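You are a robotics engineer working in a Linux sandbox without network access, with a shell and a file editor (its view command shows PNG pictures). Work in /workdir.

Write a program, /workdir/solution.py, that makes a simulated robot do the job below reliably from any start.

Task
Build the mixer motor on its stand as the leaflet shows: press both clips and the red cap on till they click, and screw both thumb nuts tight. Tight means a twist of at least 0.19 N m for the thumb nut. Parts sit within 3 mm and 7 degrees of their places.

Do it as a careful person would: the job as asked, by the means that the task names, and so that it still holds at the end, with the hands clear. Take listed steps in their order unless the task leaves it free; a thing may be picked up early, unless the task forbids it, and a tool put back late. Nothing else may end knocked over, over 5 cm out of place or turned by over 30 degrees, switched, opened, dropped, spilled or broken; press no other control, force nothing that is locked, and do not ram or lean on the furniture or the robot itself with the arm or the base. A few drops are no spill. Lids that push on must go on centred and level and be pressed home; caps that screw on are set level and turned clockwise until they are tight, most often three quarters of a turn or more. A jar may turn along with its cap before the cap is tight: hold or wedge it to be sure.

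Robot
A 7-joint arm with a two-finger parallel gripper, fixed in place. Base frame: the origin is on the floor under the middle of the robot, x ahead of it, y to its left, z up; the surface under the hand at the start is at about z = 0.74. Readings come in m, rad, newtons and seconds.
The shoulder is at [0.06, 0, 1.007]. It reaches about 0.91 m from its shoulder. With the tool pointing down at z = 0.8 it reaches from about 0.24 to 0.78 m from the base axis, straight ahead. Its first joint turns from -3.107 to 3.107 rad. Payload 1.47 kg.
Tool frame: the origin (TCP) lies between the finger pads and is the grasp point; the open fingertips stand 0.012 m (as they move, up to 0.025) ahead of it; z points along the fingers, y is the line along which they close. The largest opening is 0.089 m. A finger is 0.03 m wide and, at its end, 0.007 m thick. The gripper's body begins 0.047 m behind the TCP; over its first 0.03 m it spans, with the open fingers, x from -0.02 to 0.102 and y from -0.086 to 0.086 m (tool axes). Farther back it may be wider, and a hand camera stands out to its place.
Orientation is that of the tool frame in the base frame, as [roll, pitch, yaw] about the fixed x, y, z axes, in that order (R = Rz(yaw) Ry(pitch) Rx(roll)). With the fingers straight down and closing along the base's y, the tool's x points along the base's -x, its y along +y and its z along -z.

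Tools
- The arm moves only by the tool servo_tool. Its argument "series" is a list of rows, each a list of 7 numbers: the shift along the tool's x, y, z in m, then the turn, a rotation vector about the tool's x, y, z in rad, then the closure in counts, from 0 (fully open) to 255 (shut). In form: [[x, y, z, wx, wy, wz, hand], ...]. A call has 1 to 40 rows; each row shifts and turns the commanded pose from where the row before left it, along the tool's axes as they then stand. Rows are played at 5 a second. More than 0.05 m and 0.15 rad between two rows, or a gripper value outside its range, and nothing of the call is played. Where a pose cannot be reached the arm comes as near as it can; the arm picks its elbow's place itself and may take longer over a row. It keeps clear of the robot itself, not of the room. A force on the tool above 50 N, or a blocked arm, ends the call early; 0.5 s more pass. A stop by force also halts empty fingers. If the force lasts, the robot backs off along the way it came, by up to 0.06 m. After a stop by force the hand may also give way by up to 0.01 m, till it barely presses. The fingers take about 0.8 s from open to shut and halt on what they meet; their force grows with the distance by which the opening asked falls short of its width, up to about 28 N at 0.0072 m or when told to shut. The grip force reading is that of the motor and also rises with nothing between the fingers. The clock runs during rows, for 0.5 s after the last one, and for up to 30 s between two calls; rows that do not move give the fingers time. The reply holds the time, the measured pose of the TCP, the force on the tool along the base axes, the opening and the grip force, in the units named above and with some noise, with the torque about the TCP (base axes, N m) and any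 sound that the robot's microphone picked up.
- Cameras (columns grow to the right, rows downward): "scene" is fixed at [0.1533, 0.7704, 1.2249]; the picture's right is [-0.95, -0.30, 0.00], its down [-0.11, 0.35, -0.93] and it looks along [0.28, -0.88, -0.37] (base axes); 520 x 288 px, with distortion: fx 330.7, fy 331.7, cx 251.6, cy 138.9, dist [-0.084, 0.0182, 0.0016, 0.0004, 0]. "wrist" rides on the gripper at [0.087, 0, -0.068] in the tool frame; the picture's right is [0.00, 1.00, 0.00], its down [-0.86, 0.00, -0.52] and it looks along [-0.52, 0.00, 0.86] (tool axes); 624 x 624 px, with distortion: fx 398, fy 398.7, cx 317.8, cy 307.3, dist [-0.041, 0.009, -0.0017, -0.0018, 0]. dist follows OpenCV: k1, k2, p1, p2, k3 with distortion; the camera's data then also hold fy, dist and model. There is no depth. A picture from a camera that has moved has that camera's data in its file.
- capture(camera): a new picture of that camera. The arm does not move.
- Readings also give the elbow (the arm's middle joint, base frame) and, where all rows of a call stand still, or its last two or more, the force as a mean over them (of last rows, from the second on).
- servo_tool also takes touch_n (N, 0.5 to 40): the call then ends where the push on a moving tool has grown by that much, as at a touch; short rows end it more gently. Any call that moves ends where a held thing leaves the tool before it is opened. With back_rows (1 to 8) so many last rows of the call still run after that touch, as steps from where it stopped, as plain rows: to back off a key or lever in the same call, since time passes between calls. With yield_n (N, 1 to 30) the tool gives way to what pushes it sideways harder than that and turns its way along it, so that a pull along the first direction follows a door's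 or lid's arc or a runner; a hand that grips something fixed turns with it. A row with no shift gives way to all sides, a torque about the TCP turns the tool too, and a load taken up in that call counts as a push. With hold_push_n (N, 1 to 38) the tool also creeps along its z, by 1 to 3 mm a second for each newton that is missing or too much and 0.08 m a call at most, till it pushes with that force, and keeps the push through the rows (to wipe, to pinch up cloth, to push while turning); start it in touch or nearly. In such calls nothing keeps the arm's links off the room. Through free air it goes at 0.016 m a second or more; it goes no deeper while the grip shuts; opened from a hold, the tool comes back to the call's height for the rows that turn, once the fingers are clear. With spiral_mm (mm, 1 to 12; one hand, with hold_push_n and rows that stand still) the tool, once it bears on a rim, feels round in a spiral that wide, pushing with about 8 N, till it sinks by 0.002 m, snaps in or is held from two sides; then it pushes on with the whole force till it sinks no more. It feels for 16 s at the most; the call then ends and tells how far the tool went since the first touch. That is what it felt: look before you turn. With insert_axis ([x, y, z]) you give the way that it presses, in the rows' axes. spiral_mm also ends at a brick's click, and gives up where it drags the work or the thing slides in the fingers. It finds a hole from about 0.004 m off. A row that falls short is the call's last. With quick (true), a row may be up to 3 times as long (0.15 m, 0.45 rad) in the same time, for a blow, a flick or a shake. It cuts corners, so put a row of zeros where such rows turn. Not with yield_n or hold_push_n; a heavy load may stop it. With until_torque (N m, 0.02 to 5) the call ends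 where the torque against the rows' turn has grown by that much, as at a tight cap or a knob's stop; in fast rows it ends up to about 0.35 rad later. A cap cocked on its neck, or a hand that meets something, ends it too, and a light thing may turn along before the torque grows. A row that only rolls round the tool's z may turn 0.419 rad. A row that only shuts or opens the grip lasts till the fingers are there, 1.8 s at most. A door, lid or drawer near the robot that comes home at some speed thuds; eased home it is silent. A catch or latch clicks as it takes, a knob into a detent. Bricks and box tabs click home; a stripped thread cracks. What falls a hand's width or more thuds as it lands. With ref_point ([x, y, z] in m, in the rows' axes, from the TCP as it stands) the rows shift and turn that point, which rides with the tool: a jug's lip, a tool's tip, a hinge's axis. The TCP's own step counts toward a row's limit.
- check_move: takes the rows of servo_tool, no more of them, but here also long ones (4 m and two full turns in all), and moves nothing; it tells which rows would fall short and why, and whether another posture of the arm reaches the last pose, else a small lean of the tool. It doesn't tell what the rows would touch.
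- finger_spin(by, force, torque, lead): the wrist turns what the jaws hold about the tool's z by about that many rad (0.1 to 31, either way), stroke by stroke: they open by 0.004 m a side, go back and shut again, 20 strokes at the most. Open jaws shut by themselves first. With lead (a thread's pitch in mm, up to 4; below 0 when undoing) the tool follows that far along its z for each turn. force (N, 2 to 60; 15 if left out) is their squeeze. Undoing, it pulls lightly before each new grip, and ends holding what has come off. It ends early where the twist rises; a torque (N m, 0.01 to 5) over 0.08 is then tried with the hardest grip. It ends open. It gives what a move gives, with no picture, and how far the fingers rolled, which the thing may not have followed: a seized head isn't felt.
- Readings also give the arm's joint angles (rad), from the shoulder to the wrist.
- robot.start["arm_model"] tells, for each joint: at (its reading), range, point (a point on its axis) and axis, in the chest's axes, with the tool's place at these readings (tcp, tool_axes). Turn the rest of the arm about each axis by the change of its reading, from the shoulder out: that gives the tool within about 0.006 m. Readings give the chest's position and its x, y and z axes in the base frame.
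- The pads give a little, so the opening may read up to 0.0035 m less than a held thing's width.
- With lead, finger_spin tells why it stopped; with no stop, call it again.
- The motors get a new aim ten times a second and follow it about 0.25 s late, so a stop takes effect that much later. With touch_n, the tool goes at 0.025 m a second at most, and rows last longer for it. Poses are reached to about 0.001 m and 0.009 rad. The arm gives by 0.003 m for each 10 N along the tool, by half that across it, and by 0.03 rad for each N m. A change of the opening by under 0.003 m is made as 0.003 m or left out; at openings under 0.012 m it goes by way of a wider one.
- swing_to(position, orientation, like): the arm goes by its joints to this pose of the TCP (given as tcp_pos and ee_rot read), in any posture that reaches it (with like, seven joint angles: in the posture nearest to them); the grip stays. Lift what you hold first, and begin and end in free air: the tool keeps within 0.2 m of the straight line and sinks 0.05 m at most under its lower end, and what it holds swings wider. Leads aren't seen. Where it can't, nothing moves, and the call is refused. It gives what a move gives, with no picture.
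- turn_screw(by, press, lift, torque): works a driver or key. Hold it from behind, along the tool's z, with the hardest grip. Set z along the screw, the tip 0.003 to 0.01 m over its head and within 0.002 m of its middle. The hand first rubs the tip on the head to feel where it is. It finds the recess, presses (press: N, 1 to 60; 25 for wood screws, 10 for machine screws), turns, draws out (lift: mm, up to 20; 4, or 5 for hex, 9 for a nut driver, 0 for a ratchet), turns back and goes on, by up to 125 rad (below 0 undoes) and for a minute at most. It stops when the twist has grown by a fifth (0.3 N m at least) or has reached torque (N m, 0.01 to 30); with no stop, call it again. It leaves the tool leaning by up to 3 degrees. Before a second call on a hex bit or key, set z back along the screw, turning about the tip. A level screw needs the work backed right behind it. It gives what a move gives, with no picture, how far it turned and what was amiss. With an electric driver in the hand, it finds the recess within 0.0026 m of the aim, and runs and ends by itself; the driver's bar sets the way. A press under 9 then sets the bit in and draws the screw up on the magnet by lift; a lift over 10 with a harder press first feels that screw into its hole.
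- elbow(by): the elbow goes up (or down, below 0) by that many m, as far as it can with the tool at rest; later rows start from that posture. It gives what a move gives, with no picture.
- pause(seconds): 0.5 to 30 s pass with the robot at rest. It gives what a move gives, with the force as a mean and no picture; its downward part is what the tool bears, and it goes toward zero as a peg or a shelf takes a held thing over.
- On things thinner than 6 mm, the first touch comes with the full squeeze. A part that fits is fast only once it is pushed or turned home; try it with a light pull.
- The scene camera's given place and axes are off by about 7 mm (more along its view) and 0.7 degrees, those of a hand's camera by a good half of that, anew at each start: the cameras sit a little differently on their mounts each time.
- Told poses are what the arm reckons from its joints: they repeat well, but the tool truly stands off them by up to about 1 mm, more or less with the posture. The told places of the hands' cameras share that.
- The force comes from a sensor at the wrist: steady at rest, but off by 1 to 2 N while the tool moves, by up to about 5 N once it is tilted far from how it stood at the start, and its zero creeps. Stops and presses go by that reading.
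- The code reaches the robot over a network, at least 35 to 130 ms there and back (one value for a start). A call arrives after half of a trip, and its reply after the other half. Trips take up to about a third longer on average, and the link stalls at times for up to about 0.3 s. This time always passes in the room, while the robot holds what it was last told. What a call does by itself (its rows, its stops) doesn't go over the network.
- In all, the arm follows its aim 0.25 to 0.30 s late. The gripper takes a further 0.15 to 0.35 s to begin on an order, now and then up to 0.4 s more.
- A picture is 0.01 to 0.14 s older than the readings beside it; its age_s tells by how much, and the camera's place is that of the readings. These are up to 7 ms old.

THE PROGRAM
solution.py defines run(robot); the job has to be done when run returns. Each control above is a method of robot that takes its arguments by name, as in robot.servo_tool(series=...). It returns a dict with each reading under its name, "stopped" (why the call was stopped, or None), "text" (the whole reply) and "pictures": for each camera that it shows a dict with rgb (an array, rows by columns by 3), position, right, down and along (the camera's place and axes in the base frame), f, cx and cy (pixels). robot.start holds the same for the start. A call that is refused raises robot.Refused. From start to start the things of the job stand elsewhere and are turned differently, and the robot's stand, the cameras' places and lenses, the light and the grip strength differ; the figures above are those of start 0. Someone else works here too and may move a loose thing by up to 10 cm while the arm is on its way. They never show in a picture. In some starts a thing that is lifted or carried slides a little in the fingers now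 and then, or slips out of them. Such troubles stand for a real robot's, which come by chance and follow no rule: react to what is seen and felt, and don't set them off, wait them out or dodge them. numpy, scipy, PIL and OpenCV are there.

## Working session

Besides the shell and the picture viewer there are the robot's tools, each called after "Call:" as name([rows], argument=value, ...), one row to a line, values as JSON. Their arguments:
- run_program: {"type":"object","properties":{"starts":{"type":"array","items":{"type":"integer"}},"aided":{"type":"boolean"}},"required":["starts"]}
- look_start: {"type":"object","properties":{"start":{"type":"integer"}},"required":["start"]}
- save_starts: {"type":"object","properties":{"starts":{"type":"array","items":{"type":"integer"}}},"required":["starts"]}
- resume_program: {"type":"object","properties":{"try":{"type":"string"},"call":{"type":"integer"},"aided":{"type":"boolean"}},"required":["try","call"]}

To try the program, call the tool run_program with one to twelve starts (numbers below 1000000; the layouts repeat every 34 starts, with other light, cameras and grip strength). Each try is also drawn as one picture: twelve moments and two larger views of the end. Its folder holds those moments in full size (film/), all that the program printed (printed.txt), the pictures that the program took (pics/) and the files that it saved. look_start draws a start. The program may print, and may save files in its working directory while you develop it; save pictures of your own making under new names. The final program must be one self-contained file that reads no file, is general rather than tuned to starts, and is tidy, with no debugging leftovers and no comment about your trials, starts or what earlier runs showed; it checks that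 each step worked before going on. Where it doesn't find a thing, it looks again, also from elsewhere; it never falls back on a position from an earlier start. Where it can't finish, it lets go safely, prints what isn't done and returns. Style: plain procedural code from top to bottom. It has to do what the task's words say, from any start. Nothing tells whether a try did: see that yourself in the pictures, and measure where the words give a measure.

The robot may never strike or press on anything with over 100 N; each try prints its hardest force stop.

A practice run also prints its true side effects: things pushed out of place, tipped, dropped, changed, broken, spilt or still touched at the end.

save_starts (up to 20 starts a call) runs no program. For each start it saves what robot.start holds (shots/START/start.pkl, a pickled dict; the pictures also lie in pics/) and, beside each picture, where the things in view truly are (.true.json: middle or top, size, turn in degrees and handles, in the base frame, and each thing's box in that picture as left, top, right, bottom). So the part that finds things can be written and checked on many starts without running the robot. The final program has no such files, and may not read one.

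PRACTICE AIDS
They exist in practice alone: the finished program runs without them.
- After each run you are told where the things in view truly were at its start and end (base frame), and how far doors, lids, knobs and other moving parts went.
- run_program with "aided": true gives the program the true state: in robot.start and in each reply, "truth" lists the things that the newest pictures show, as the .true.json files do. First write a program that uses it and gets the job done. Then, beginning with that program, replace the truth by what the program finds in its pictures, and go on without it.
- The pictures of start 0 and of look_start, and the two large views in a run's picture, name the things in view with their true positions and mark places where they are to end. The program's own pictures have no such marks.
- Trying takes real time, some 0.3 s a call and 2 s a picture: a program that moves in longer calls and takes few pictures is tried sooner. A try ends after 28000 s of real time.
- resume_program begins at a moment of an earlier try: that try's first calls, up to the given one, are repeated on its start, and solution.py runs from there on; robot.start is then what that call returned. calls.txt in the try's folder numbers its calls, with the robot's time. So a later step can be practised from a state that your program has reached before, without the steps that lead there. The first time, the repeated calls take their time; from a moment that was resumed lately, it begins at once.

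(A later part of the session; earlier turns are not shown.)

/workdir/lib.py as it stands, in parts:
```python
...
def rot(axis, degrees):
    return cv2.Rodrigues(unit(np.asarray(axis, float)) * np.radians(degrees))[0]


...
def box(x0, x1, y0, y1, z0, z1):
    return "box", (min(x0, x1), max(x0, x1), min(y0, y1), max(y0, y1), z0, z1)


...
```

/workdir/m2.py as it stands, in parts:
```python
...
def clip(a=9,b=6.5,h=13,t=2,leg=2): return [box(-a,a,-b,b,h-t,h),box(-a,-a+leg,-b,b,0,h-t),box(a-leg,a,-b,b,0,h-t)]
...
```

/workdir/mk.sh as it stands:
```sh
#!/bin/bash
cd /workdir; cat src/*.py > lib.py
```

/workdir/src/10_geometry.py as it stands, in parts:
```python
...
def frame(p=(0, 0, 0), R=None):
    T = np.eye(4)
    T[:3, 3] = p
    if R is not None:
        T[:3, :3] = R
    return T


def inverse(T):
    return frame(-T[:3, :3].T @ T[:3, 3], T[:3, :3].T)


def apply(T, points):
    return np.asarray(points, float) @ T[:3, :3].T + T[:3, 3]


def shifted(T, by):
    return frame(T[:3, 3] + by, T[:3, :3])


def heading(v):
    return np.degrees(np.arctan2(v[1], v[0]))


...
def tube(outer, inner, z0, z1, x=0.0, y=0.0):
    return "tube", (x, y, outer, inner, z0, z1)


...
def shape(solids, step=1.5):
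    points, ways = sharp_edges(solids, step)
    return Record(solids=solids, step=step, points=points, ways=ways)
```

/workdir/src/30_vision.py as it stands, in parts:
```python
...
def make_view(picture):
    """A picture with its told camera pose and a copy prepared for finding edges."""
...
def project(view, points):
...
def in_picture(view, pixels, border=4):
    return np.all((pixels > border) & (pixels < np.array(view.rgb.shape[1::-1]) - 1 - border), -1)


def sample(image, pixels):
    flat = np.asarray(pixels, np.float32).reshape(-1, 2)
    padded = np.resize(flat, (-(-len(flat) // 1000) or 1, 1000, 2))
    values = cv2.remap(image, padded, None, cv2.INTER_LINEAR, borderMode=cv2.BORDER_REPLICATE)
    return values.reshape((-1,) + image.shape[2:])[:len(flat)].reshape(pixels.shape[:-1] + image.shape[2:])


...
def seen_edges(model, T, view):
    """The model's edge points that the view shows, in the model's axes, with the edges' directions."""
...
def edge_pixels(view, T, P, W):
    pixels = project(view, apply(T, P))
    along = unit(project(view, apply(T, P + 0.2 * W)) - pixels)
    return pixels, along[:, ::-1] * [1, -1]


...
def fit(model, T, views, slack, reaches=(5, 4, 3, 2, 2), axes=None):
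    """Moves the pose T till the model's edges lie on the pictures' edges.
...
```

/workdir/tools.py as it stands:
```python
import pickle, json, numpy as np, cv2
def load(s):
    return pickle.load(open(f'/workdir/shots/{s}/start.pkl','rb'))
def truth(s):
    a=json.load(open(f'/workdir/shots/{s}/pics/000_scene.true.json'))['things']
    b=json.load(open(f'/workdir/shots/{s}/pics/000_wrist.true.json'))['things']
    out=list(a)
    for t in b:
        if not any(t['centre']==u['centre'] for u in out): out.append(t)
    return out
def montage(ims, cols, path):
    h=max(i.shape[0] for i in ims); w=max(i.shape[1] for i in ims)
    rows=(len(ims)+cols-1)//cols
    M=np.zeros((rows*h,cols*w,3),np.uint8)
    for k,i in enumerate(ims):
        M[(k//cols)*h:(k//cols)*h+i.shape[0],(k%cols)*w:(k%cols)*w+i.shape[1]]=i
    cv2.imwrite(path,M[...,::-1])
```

View /workdir/tmp/a.png

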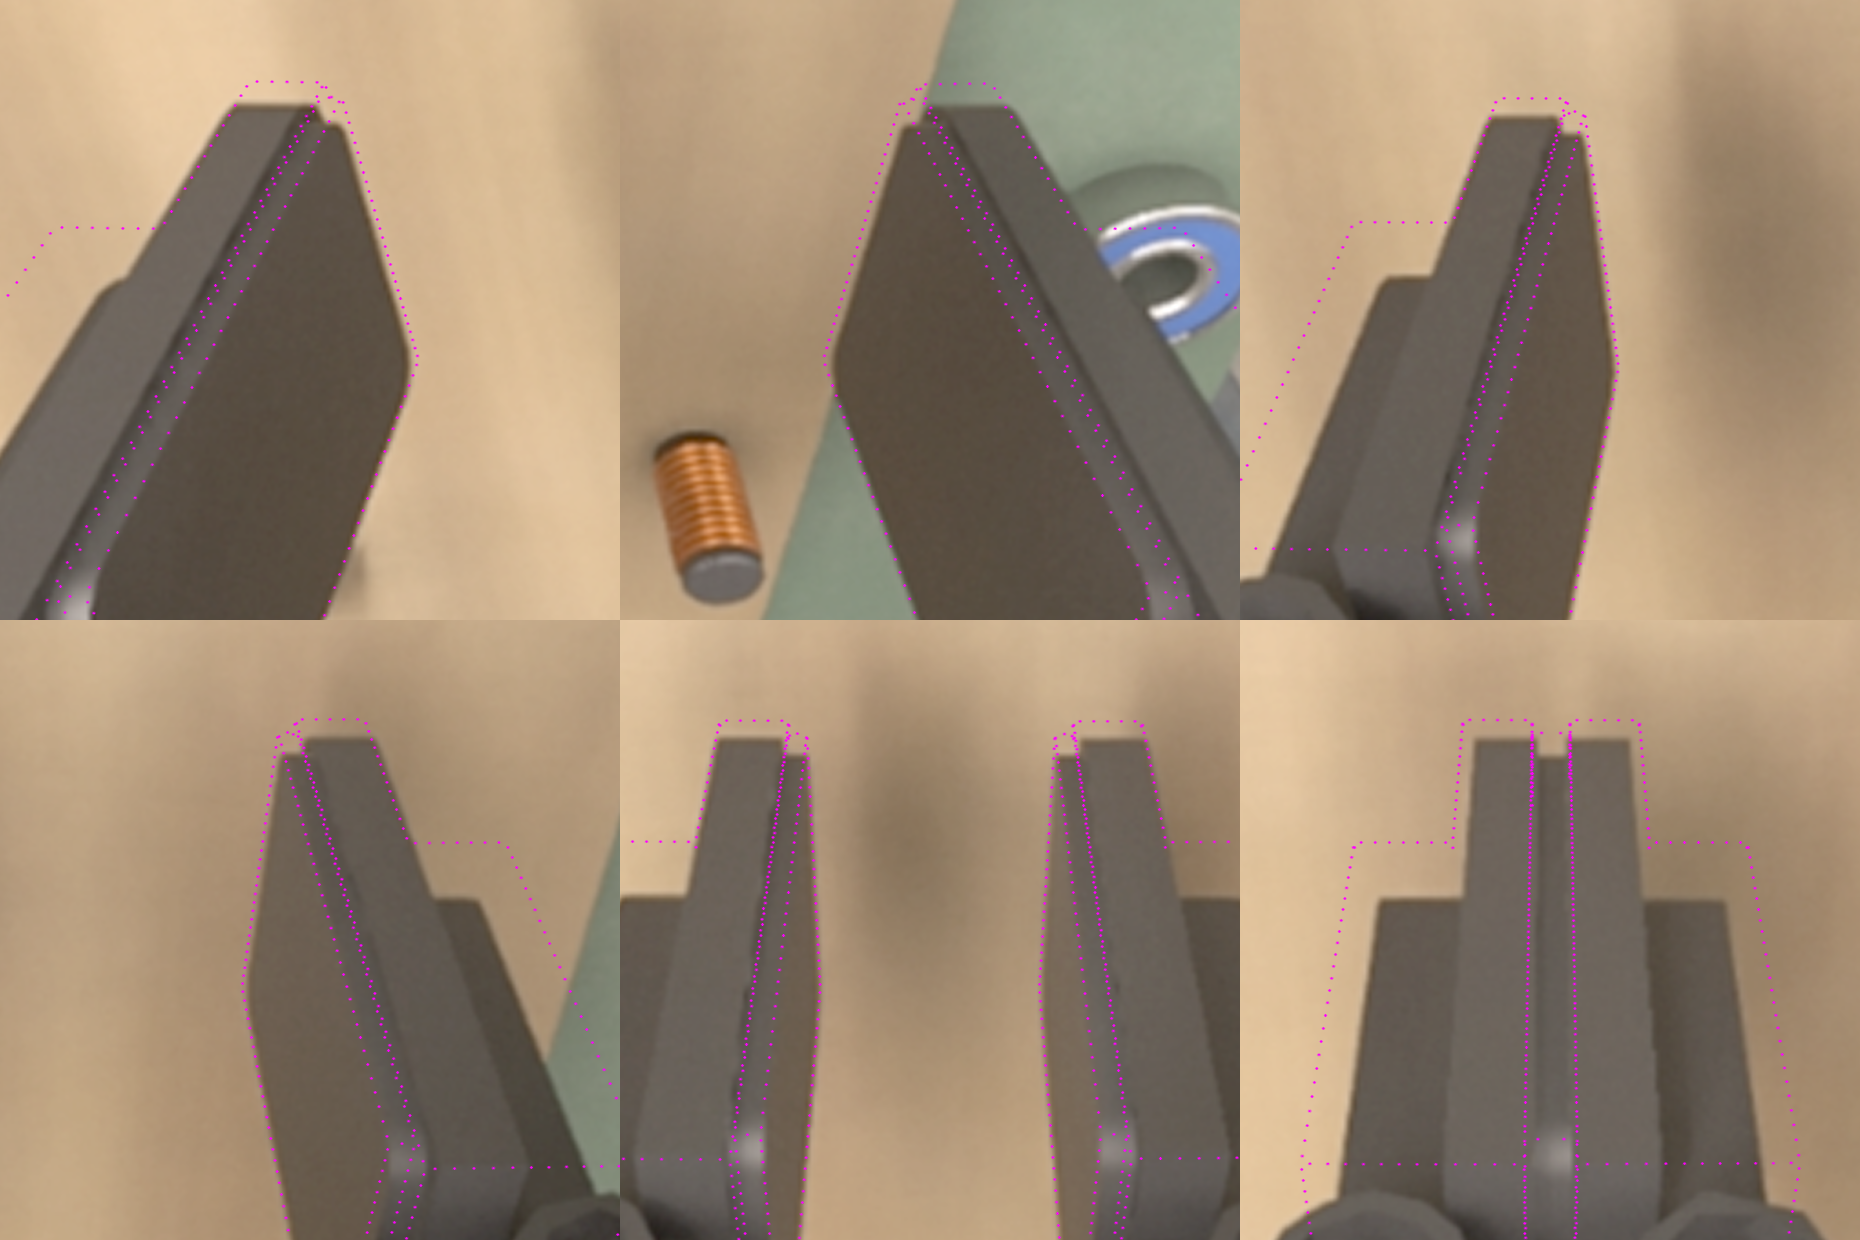

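```bash
cd /workdir
cat > src/20_models.py <<'EOF'
# ---------------------------------------------------------------- shapes of the parts and fixtures

BENCH = 740.0
STUD, STUD_TOP = 38.0, 146.5
SIDES = (-1, 1)


def ears(z0, z1, bore):
    return [s for k in SIDES for s in (tube(7, bore, z0, z1, k * STUD), box(k * 28.5, k * 32, -4, 4, z0, z1))]


STAND = shape(
    [box(-65, 65, -45, 45, 0, 4.5), tube(32, 14, 4.5, 20), tube(14, 5.4, 4.5, 14.5)]
    + [s for k in SIDES for s in (box(k * 29, k * 46, -8, 8, 4.5, 20), tube(2.9, 0, 20, STUD_TOP, k * STUD))]
    + [tube(4.3, 0, 4.5, 8.3, i * 56, j * 36) for i in SIDES for j in SIDES], 2.5)


EOF
cat >> src/30_vision.py <<'EOF'
def edge_field(view, blur):
    """For each pixel, how clearly an edge runs there and (as a doubled angle) which way it faces."""
    gx, gy = (cv2.Sobel(view.tone, cv2.CV_32F, dx, 1 - dx, scale=0.125) for dx in (1, 0))
    xx, yy, xy = (gx * gx).mean(-1), (gy * gy).mean(-1), (gx * gy).mean(-1)
    return cv2.GaussianBlur(np.dstack([xx - yy, 2 * xy]) / (xx + yy + 6.0 ** 2)[..., None], (0, 0), blur)


def sweep(model, poses, views, radius, spacing, blur=1.0):
    """Slides each pose over a level patch; gives its best place there, best first, as (score, pose)."""
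    line = np.arange(-radius, radius + spacing / 2, spacing)
    grid = np.array([(x, y, 0) for x in line for y in line if np.hypot(x, y) <= radius + 0.1])
    fields = [edge_field(view, blur).view(np.complex64)[..., 0] for view in views]
    found = []
    for T in poses:
        score, count = np.zeros(len(grid)), 20
        for view, field in zip(views, fields):
            P, W = seen_edges(model, T, view)
            if len(P) < 8:
                continue
            skip = len(P) // 120 + 1
            pixels, normals = edge_pixels(view, T, P[::skip], W[::skip])
            middle = apply(T, P.mean(0))
            at = np.rint(pixels + (project(view, middle + grid) - project(view, middle))[:, None]).astype(np.int32)
            values = field[at[..., 1].clip(0, field.shape[0] - 1), at[..., 0].clip(0, field.shape[1] - 1)]
            score += skip * (values @ (normals[:, 0] - 1j * normals[:, 1]).astype(np.complex64) ** 2).real
            count += len(P)
        found.append((score.max() / count, shifted(T, grid[score.argmax()])))
    return sorted(found, key=lambda pair: -pair[0])


def plan_view(view, image, low, high, z, cell):
    """The picture laid flat on the level z, and the place of each of its cells."""
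    x, y = np.meshgrid(np.arange(low[0], high[0], cell), np.arange(low[1], high[1], cell))
    places = np.dstack([x, y, z + 0 * x])
    pixels = project(view, places)
    return sample(image, pixels), places, in_picture(view, pixels)


def find_stand(views):
    """Finds the stand by its bright disc, then by all of its edges."""
    x, y = np.meshgrid(np.arange(-42, 43, 2.0), np.arange(-42, 43, 2.0))
    r = np.hypot(x, y)
    disc, round_it = (r > 16) & (r < 30), (r > 34) & (r < 42)
    kernel = (disc / disc.sum() - round_it / round_it.sum()).astype(np.float32)
    spots = []
    for view in views:
        flat, places, valid = plan_view(view, view.tone.min(-1), (50, -800), (950, 800), BENCH + 20, 2.0)
        glow = cv2.filter2D(flat, -1, kernel) * cv2.erode(valid.astype(np.uint8), np.ones((35, 35)))
        peaks = (glow == cv2.dilate(glow, np.ones((25, 25)))) & (glow > 10)
        spots += [(g, p, view) for g, p in zip(glow[peaks], places[peaks])]
    best = (None, 0.0)
    for _, place, view in sorted(spots, key=lambda spot: -spot[0])[:6]:
        poses = [frame(place - 20 * Z, rot(Z, heading(place) - 90 + yaw)) for yaw in range(-90, 90, 3)]
        T = sweep(STAND, poses, [view], 6, 1.5)[0][1]
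        best = max(best, fit(STAND, T, [view], (5, 5, 2, 0, 0, 4), (3, 3, 2, 2)), key=lambda pair: pair[1])
    return best


EOF
./mk.sh; cat > t1.py <<'EOF'
from measure import *
import time
out={}
for s in range(34):
    d=load(s); t=time.time(); r=[]
    for c in ('wrist','scene'):
        T,m=find_stand([make_view(d['pictures'][c])])
        r.append((m,T)); 
    print(s,[(round(float(m),2),T[:2,3].round().tolist(),round(heading(T[:3,0]))) for m,T in r if T is not None],round(time.time()-t,1))
    out[s]=r
pickle.dump(out,open('tmp/stand0.pkl','wb'))
EOF
python3 t1.py
```

```text
0 [(0.64, [560.0, -181.0], -91), (0.38, [818.0, -181.0], -87)] 1.3
1 [(0.78, [512.0, 198.0], -45), (0.69, [508.0, 203.0], -45)] 1.3
2 [(0.6, [303.0, 480.0], -45), (0.27, [51.0, 30.0], -139)] 1.3
3 [(0.67, [502.0, 172.0], -90), (0.39, [631.0, 82.0], -54)] 1.3
4 [(0.68, [515.0, 269.0], -45), (0.62, [502.0, 279.0], -45)] 1.3
5 [(0.23, [665.0, 173.0], -106), (0.69, [526.0, 246.0], -45)] 1.3
6 [(0.67, [483.0, 307.0], -45), (0.37, [930.0, 275.0], -13)] 1.3
7 [(0.68, [448.0, 337.0], -46), (0.59, [435.0, 339.0], -44)] 1.3
8 [(0.58, [454.0, 25.0], -90), (0.63, [469.0, 37.0], -89)] 1.3
9 [(0.73, [551.0, -173.0], -90), (0.7, [572.0, -177.0], -91)] 1.2
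10 [(0.67, [559.0, 234.0], -44), (0.58, [560.0, 238.0], -45)] 1.1
11 [(0.69, [587.0, 192.0], -45), (0.4, [752.0, 228.0], -54)] 1.1
12 [(0.77, [515.0, 273.0], -45), (0.67, [517.0, 281.0], -44)] 1.1
13 [(0.7, [550.0, 233.0], -44), (0.71, [545.0, 252.0], -44)] 1.2
14 [(0.66, [438.0, 343.0], -44), (0.69, [443.0, 346.0], -45)] 1.3
15 [(0.67, [516.0, 194.0], -45), (0.6, [524.0, 210.0], -44)] 1.3
16 [(0.67, [449.0, -77.0], -90), (0.72, [468.0, -82.0], -90)] 1.4
17 [(0.59, [627.0, 304.0], -45), (0.59, [642.0, 296.0], -42)] 1.3
18 [(0.65, [551.0, -72.0], -89), (0.68, [553.0, -74.0], -89)] 1.3
19 [(0.68, [518.0, 194.0], -45), (0.58, [508.0, 185.0], -45)] 1.3
20 [(0.47, [514.0, 202.0], -45), (0.69, [532.0, 190.0], -45)] 1.4
21 [(0.27, [867.0, 280.0], -78), (0.73, [565.0, 219.0], -46)] 1.4
22 [(0.69, [266.0, -445.0], -135), (0.69, [296.0, -440.0], -134)] 1.4
23 [(0.71, [480.0, 233.0], -45), (0.55, [495.0, 239.0], -45)] 1.3
24 [(0.58, [558.0, 307.0], -45), (0.59, [556.0, 312.0], -45)] 1.4
25 [(0.6, [449.0, 332.0], -46), (0.66, [446.0, 343.0], -45)] 1.3
26 [(0.63, [554.0, 233.0], -44), (0.4, [658.0, 275.0], -105)] 1.4
27 [(0.7, [515.0, 339.0], -45), (0.7, [519.0, 323.0], -46)] 1.3
28 [(0.64, [509.0, 199.0], -45), (0.6, [523.0, 220.0], -45)] 1.3
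29 [(0.7, [514.0, 201.0], -45), (0.61, [518.0, 184.0], -46)] 1.4
30 [(0.56, [516.0, 260.0], -45), (0.69, [518.0, 261.0], -45)] 1.3
31 [(0.71, [625.0, 307.0], -45), (0.73, [617.0, 300.0], -46)] 1.3
32 [(0.61, [479.0, 301.0], -45), (0.56, [481.0, 305.0], -45)] 1.4
33 [(0.73, [447.0, 271.0], -45), (0.68, [458.0, 271.0], -45)] 1.4
```

```bash
cd /workdir; cat > t2.py <<'EOF'
from measure import *
out=pickle.load(open('tmp/stand0.pkl','rb'))
ST={}
for s,r in out.items():
    m,T=r[0] if r[0][0]>0.45 else r[1]
    ST[s]=frame(T[:3,3],rot(Z,round(heading(T[:3,0])/45)*45))
pickle.dump(ST,open('tmp/ST.pkl','wb'))
k=1.6
def px(p): return int((p[0]+520)*k),int((420-p[1])*k)
xs,ys=np.meshgrid(np.arange(-520,540,1/k),np.arange(420,-300,-1/k))
ims=[]
for s in range(34):
    v=make_view(load(s)['pictures']['wrist']); T=ST[s]
    p=project(v,apply(T,np.dstack([xs,ys,0*xs]))); im=sample(v.rgb,p).astype(np.float32)
    im[~in_picture(v,p)|((p[...,1]>380)&(np.abs(p[...,0]-312)>130))|(p[...,1]>570)]=np.nan; ims.append(im.astype(np.float16))
im=np.zeros(xs.shape+(3,),np.uint8)
for r in range(0,xs.shape[0],100): im[r:r+100]=np.nan_to_num(np.nanmedian(np.array([i[r:r+100] for i in ims],np.float32),0))
col={'bearing':(0,0,255),'armature':(255,128,0),'baffle':(0,0,0),'stator':(90,90,90),'collar':(255,255,255),'plate':(160,80,40),'brush':(60,0,60),'choke':(200,60,0),'bridge':(200,200,255),'clip':(0,255,255),'nut':(255,255,0),'cap':(255,0,0)}
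for s in range(34):
    B=inverse(ST[s]); far=[]
    for t in truth(s):
        c=np.array(t['centre'])*1e3; p=apply(B,c); n=t['name'].split()[-1]
        if n not in col: print(s,n,p.round()); continue
        cv2.circle(im,px(p),8 if t['size'][0]>0.045 else 4,col[n],-1)
        if t['tilt']: cv2.putText(im,f"{s}",(px(p)[0]+4,px(p)[1]),0,0.45,(255,0,255),1)
        r=np.hypot(c[0]-60,c[1])
        if r>715: far.append((n,round(r),round((t['yaw']-heading(c-[60,0,0]))%180)))
        if r<260: far.append((n,round(r)))
    print(s,apply(B,[60,0,0])[:2].round(),far)
for x in range(-500,540,100): cv2.putText(im,str(x),px((x,-290)),0,0.6,(255,255,0),1); cv2.line(im,px((x,-300)),px((x,420)),(255,255,0),1)
for y in range(-200,420,100): cv2.putText(im,str(y),px((-520,y)),0,0.6,(255,255,0),1); cv2.line(im,px((-520,y)),px((540,y)),(255,255,0),1)
cv2.imwrite('tmp/a.png',im[...,::-1])
EOF
python3 t2.py 2>/dev/null
```

```text
0 [-181. -500.] [('plate', 800, 140)]
1 [-180. -460.] [('bridge', 755, 81)]
2 [ 168. -511.] [('choke', 816, 168), ('brush', 780, 170)]
3 [ 172. -442.] [('bearing', 768, 101), ('armature', 848, 161), ('nut', 770, 25)]
4 board [-244.  -35.   10.]
4 [-131. -512.] [('bridge', 808, 16), ('nut', 719, 58)]
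5 [-156. -504.] [('stator', 782, 176)]
6 [ -82. -516.] [('nut', 762, 110)]
7 [ -36. -513.] [('bridge', 729, 85)]
8 [  25. -394.] []
9 [-173. -491.] [('plate', 741, 89), ('bridge', 820, 89)]
10 [-188. -519.] [('plate', 737, 42)]
11 [-237. -508.] [('armature', 727, 144), ('plate', 795, 152), ('bridge', 872, 150)]
12 [-129. -514.] [('bridge', 761, 33)]
13 [-182. -511.] [('bridge', 787, 53)]
14 [ -25. -510.] [('clip', 738, 103)]
15 [-185. -460.] [('plate', 731, 5)]
16 [ -77. -389.] [('armature', 254)]
17 [-185. -616.] [('collar', 734, 121), ('plate', 832, 103), ('nut', 753, 119)]
18 leaflet [ 23. 193. 134.]
18 [ -72. -491.] [('bridge', 737, 137)]
19 board [-249.  -34.   12.]
19 [-187. -461.] [('plate', 732, 162)]
20 [-178. -464.] [('bridge', 760, 46)]
21 [-203. -512.] []
22 [-169. -460.] [('plate', 734, 103), ('bridge', 817, 19)]
23 [-132. -461.] [('stator', 795, 86)]
24 [-135. -570.] [('bridge', 728, 168), ('nut', 781, 121)]
25 [ -40. -510.] [('armature', 722, 116)]
26 [-184. -514.] [('bridge', 748, 140)]
27 [ -82. -562.] [('plate', 734, 120), ('brush', 760, 161), ('bridge', 831, 83), ('clip', 715, 119)]
28 [-177. -458.] [('bridge', 774, 118)]
29 board [-241.  -36.   14.]
29 leaflet [ 36. 195. 134.]
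29 [-179. -464.] [('bridge', 757, 141)]
30 [-138. -506.] [('bridge', 815, 68)]
31 [-182. -616.] [('stator', 721, 30), ('plate', 766, 140), ('brush', 721, 118), ('choke', 806, 77), ('bridge', 851, 45)]
32 [ -84. -509.] [('bridge', 774, 94)]
33 [ -82. -465.] [('nut', 729, 170)]
```

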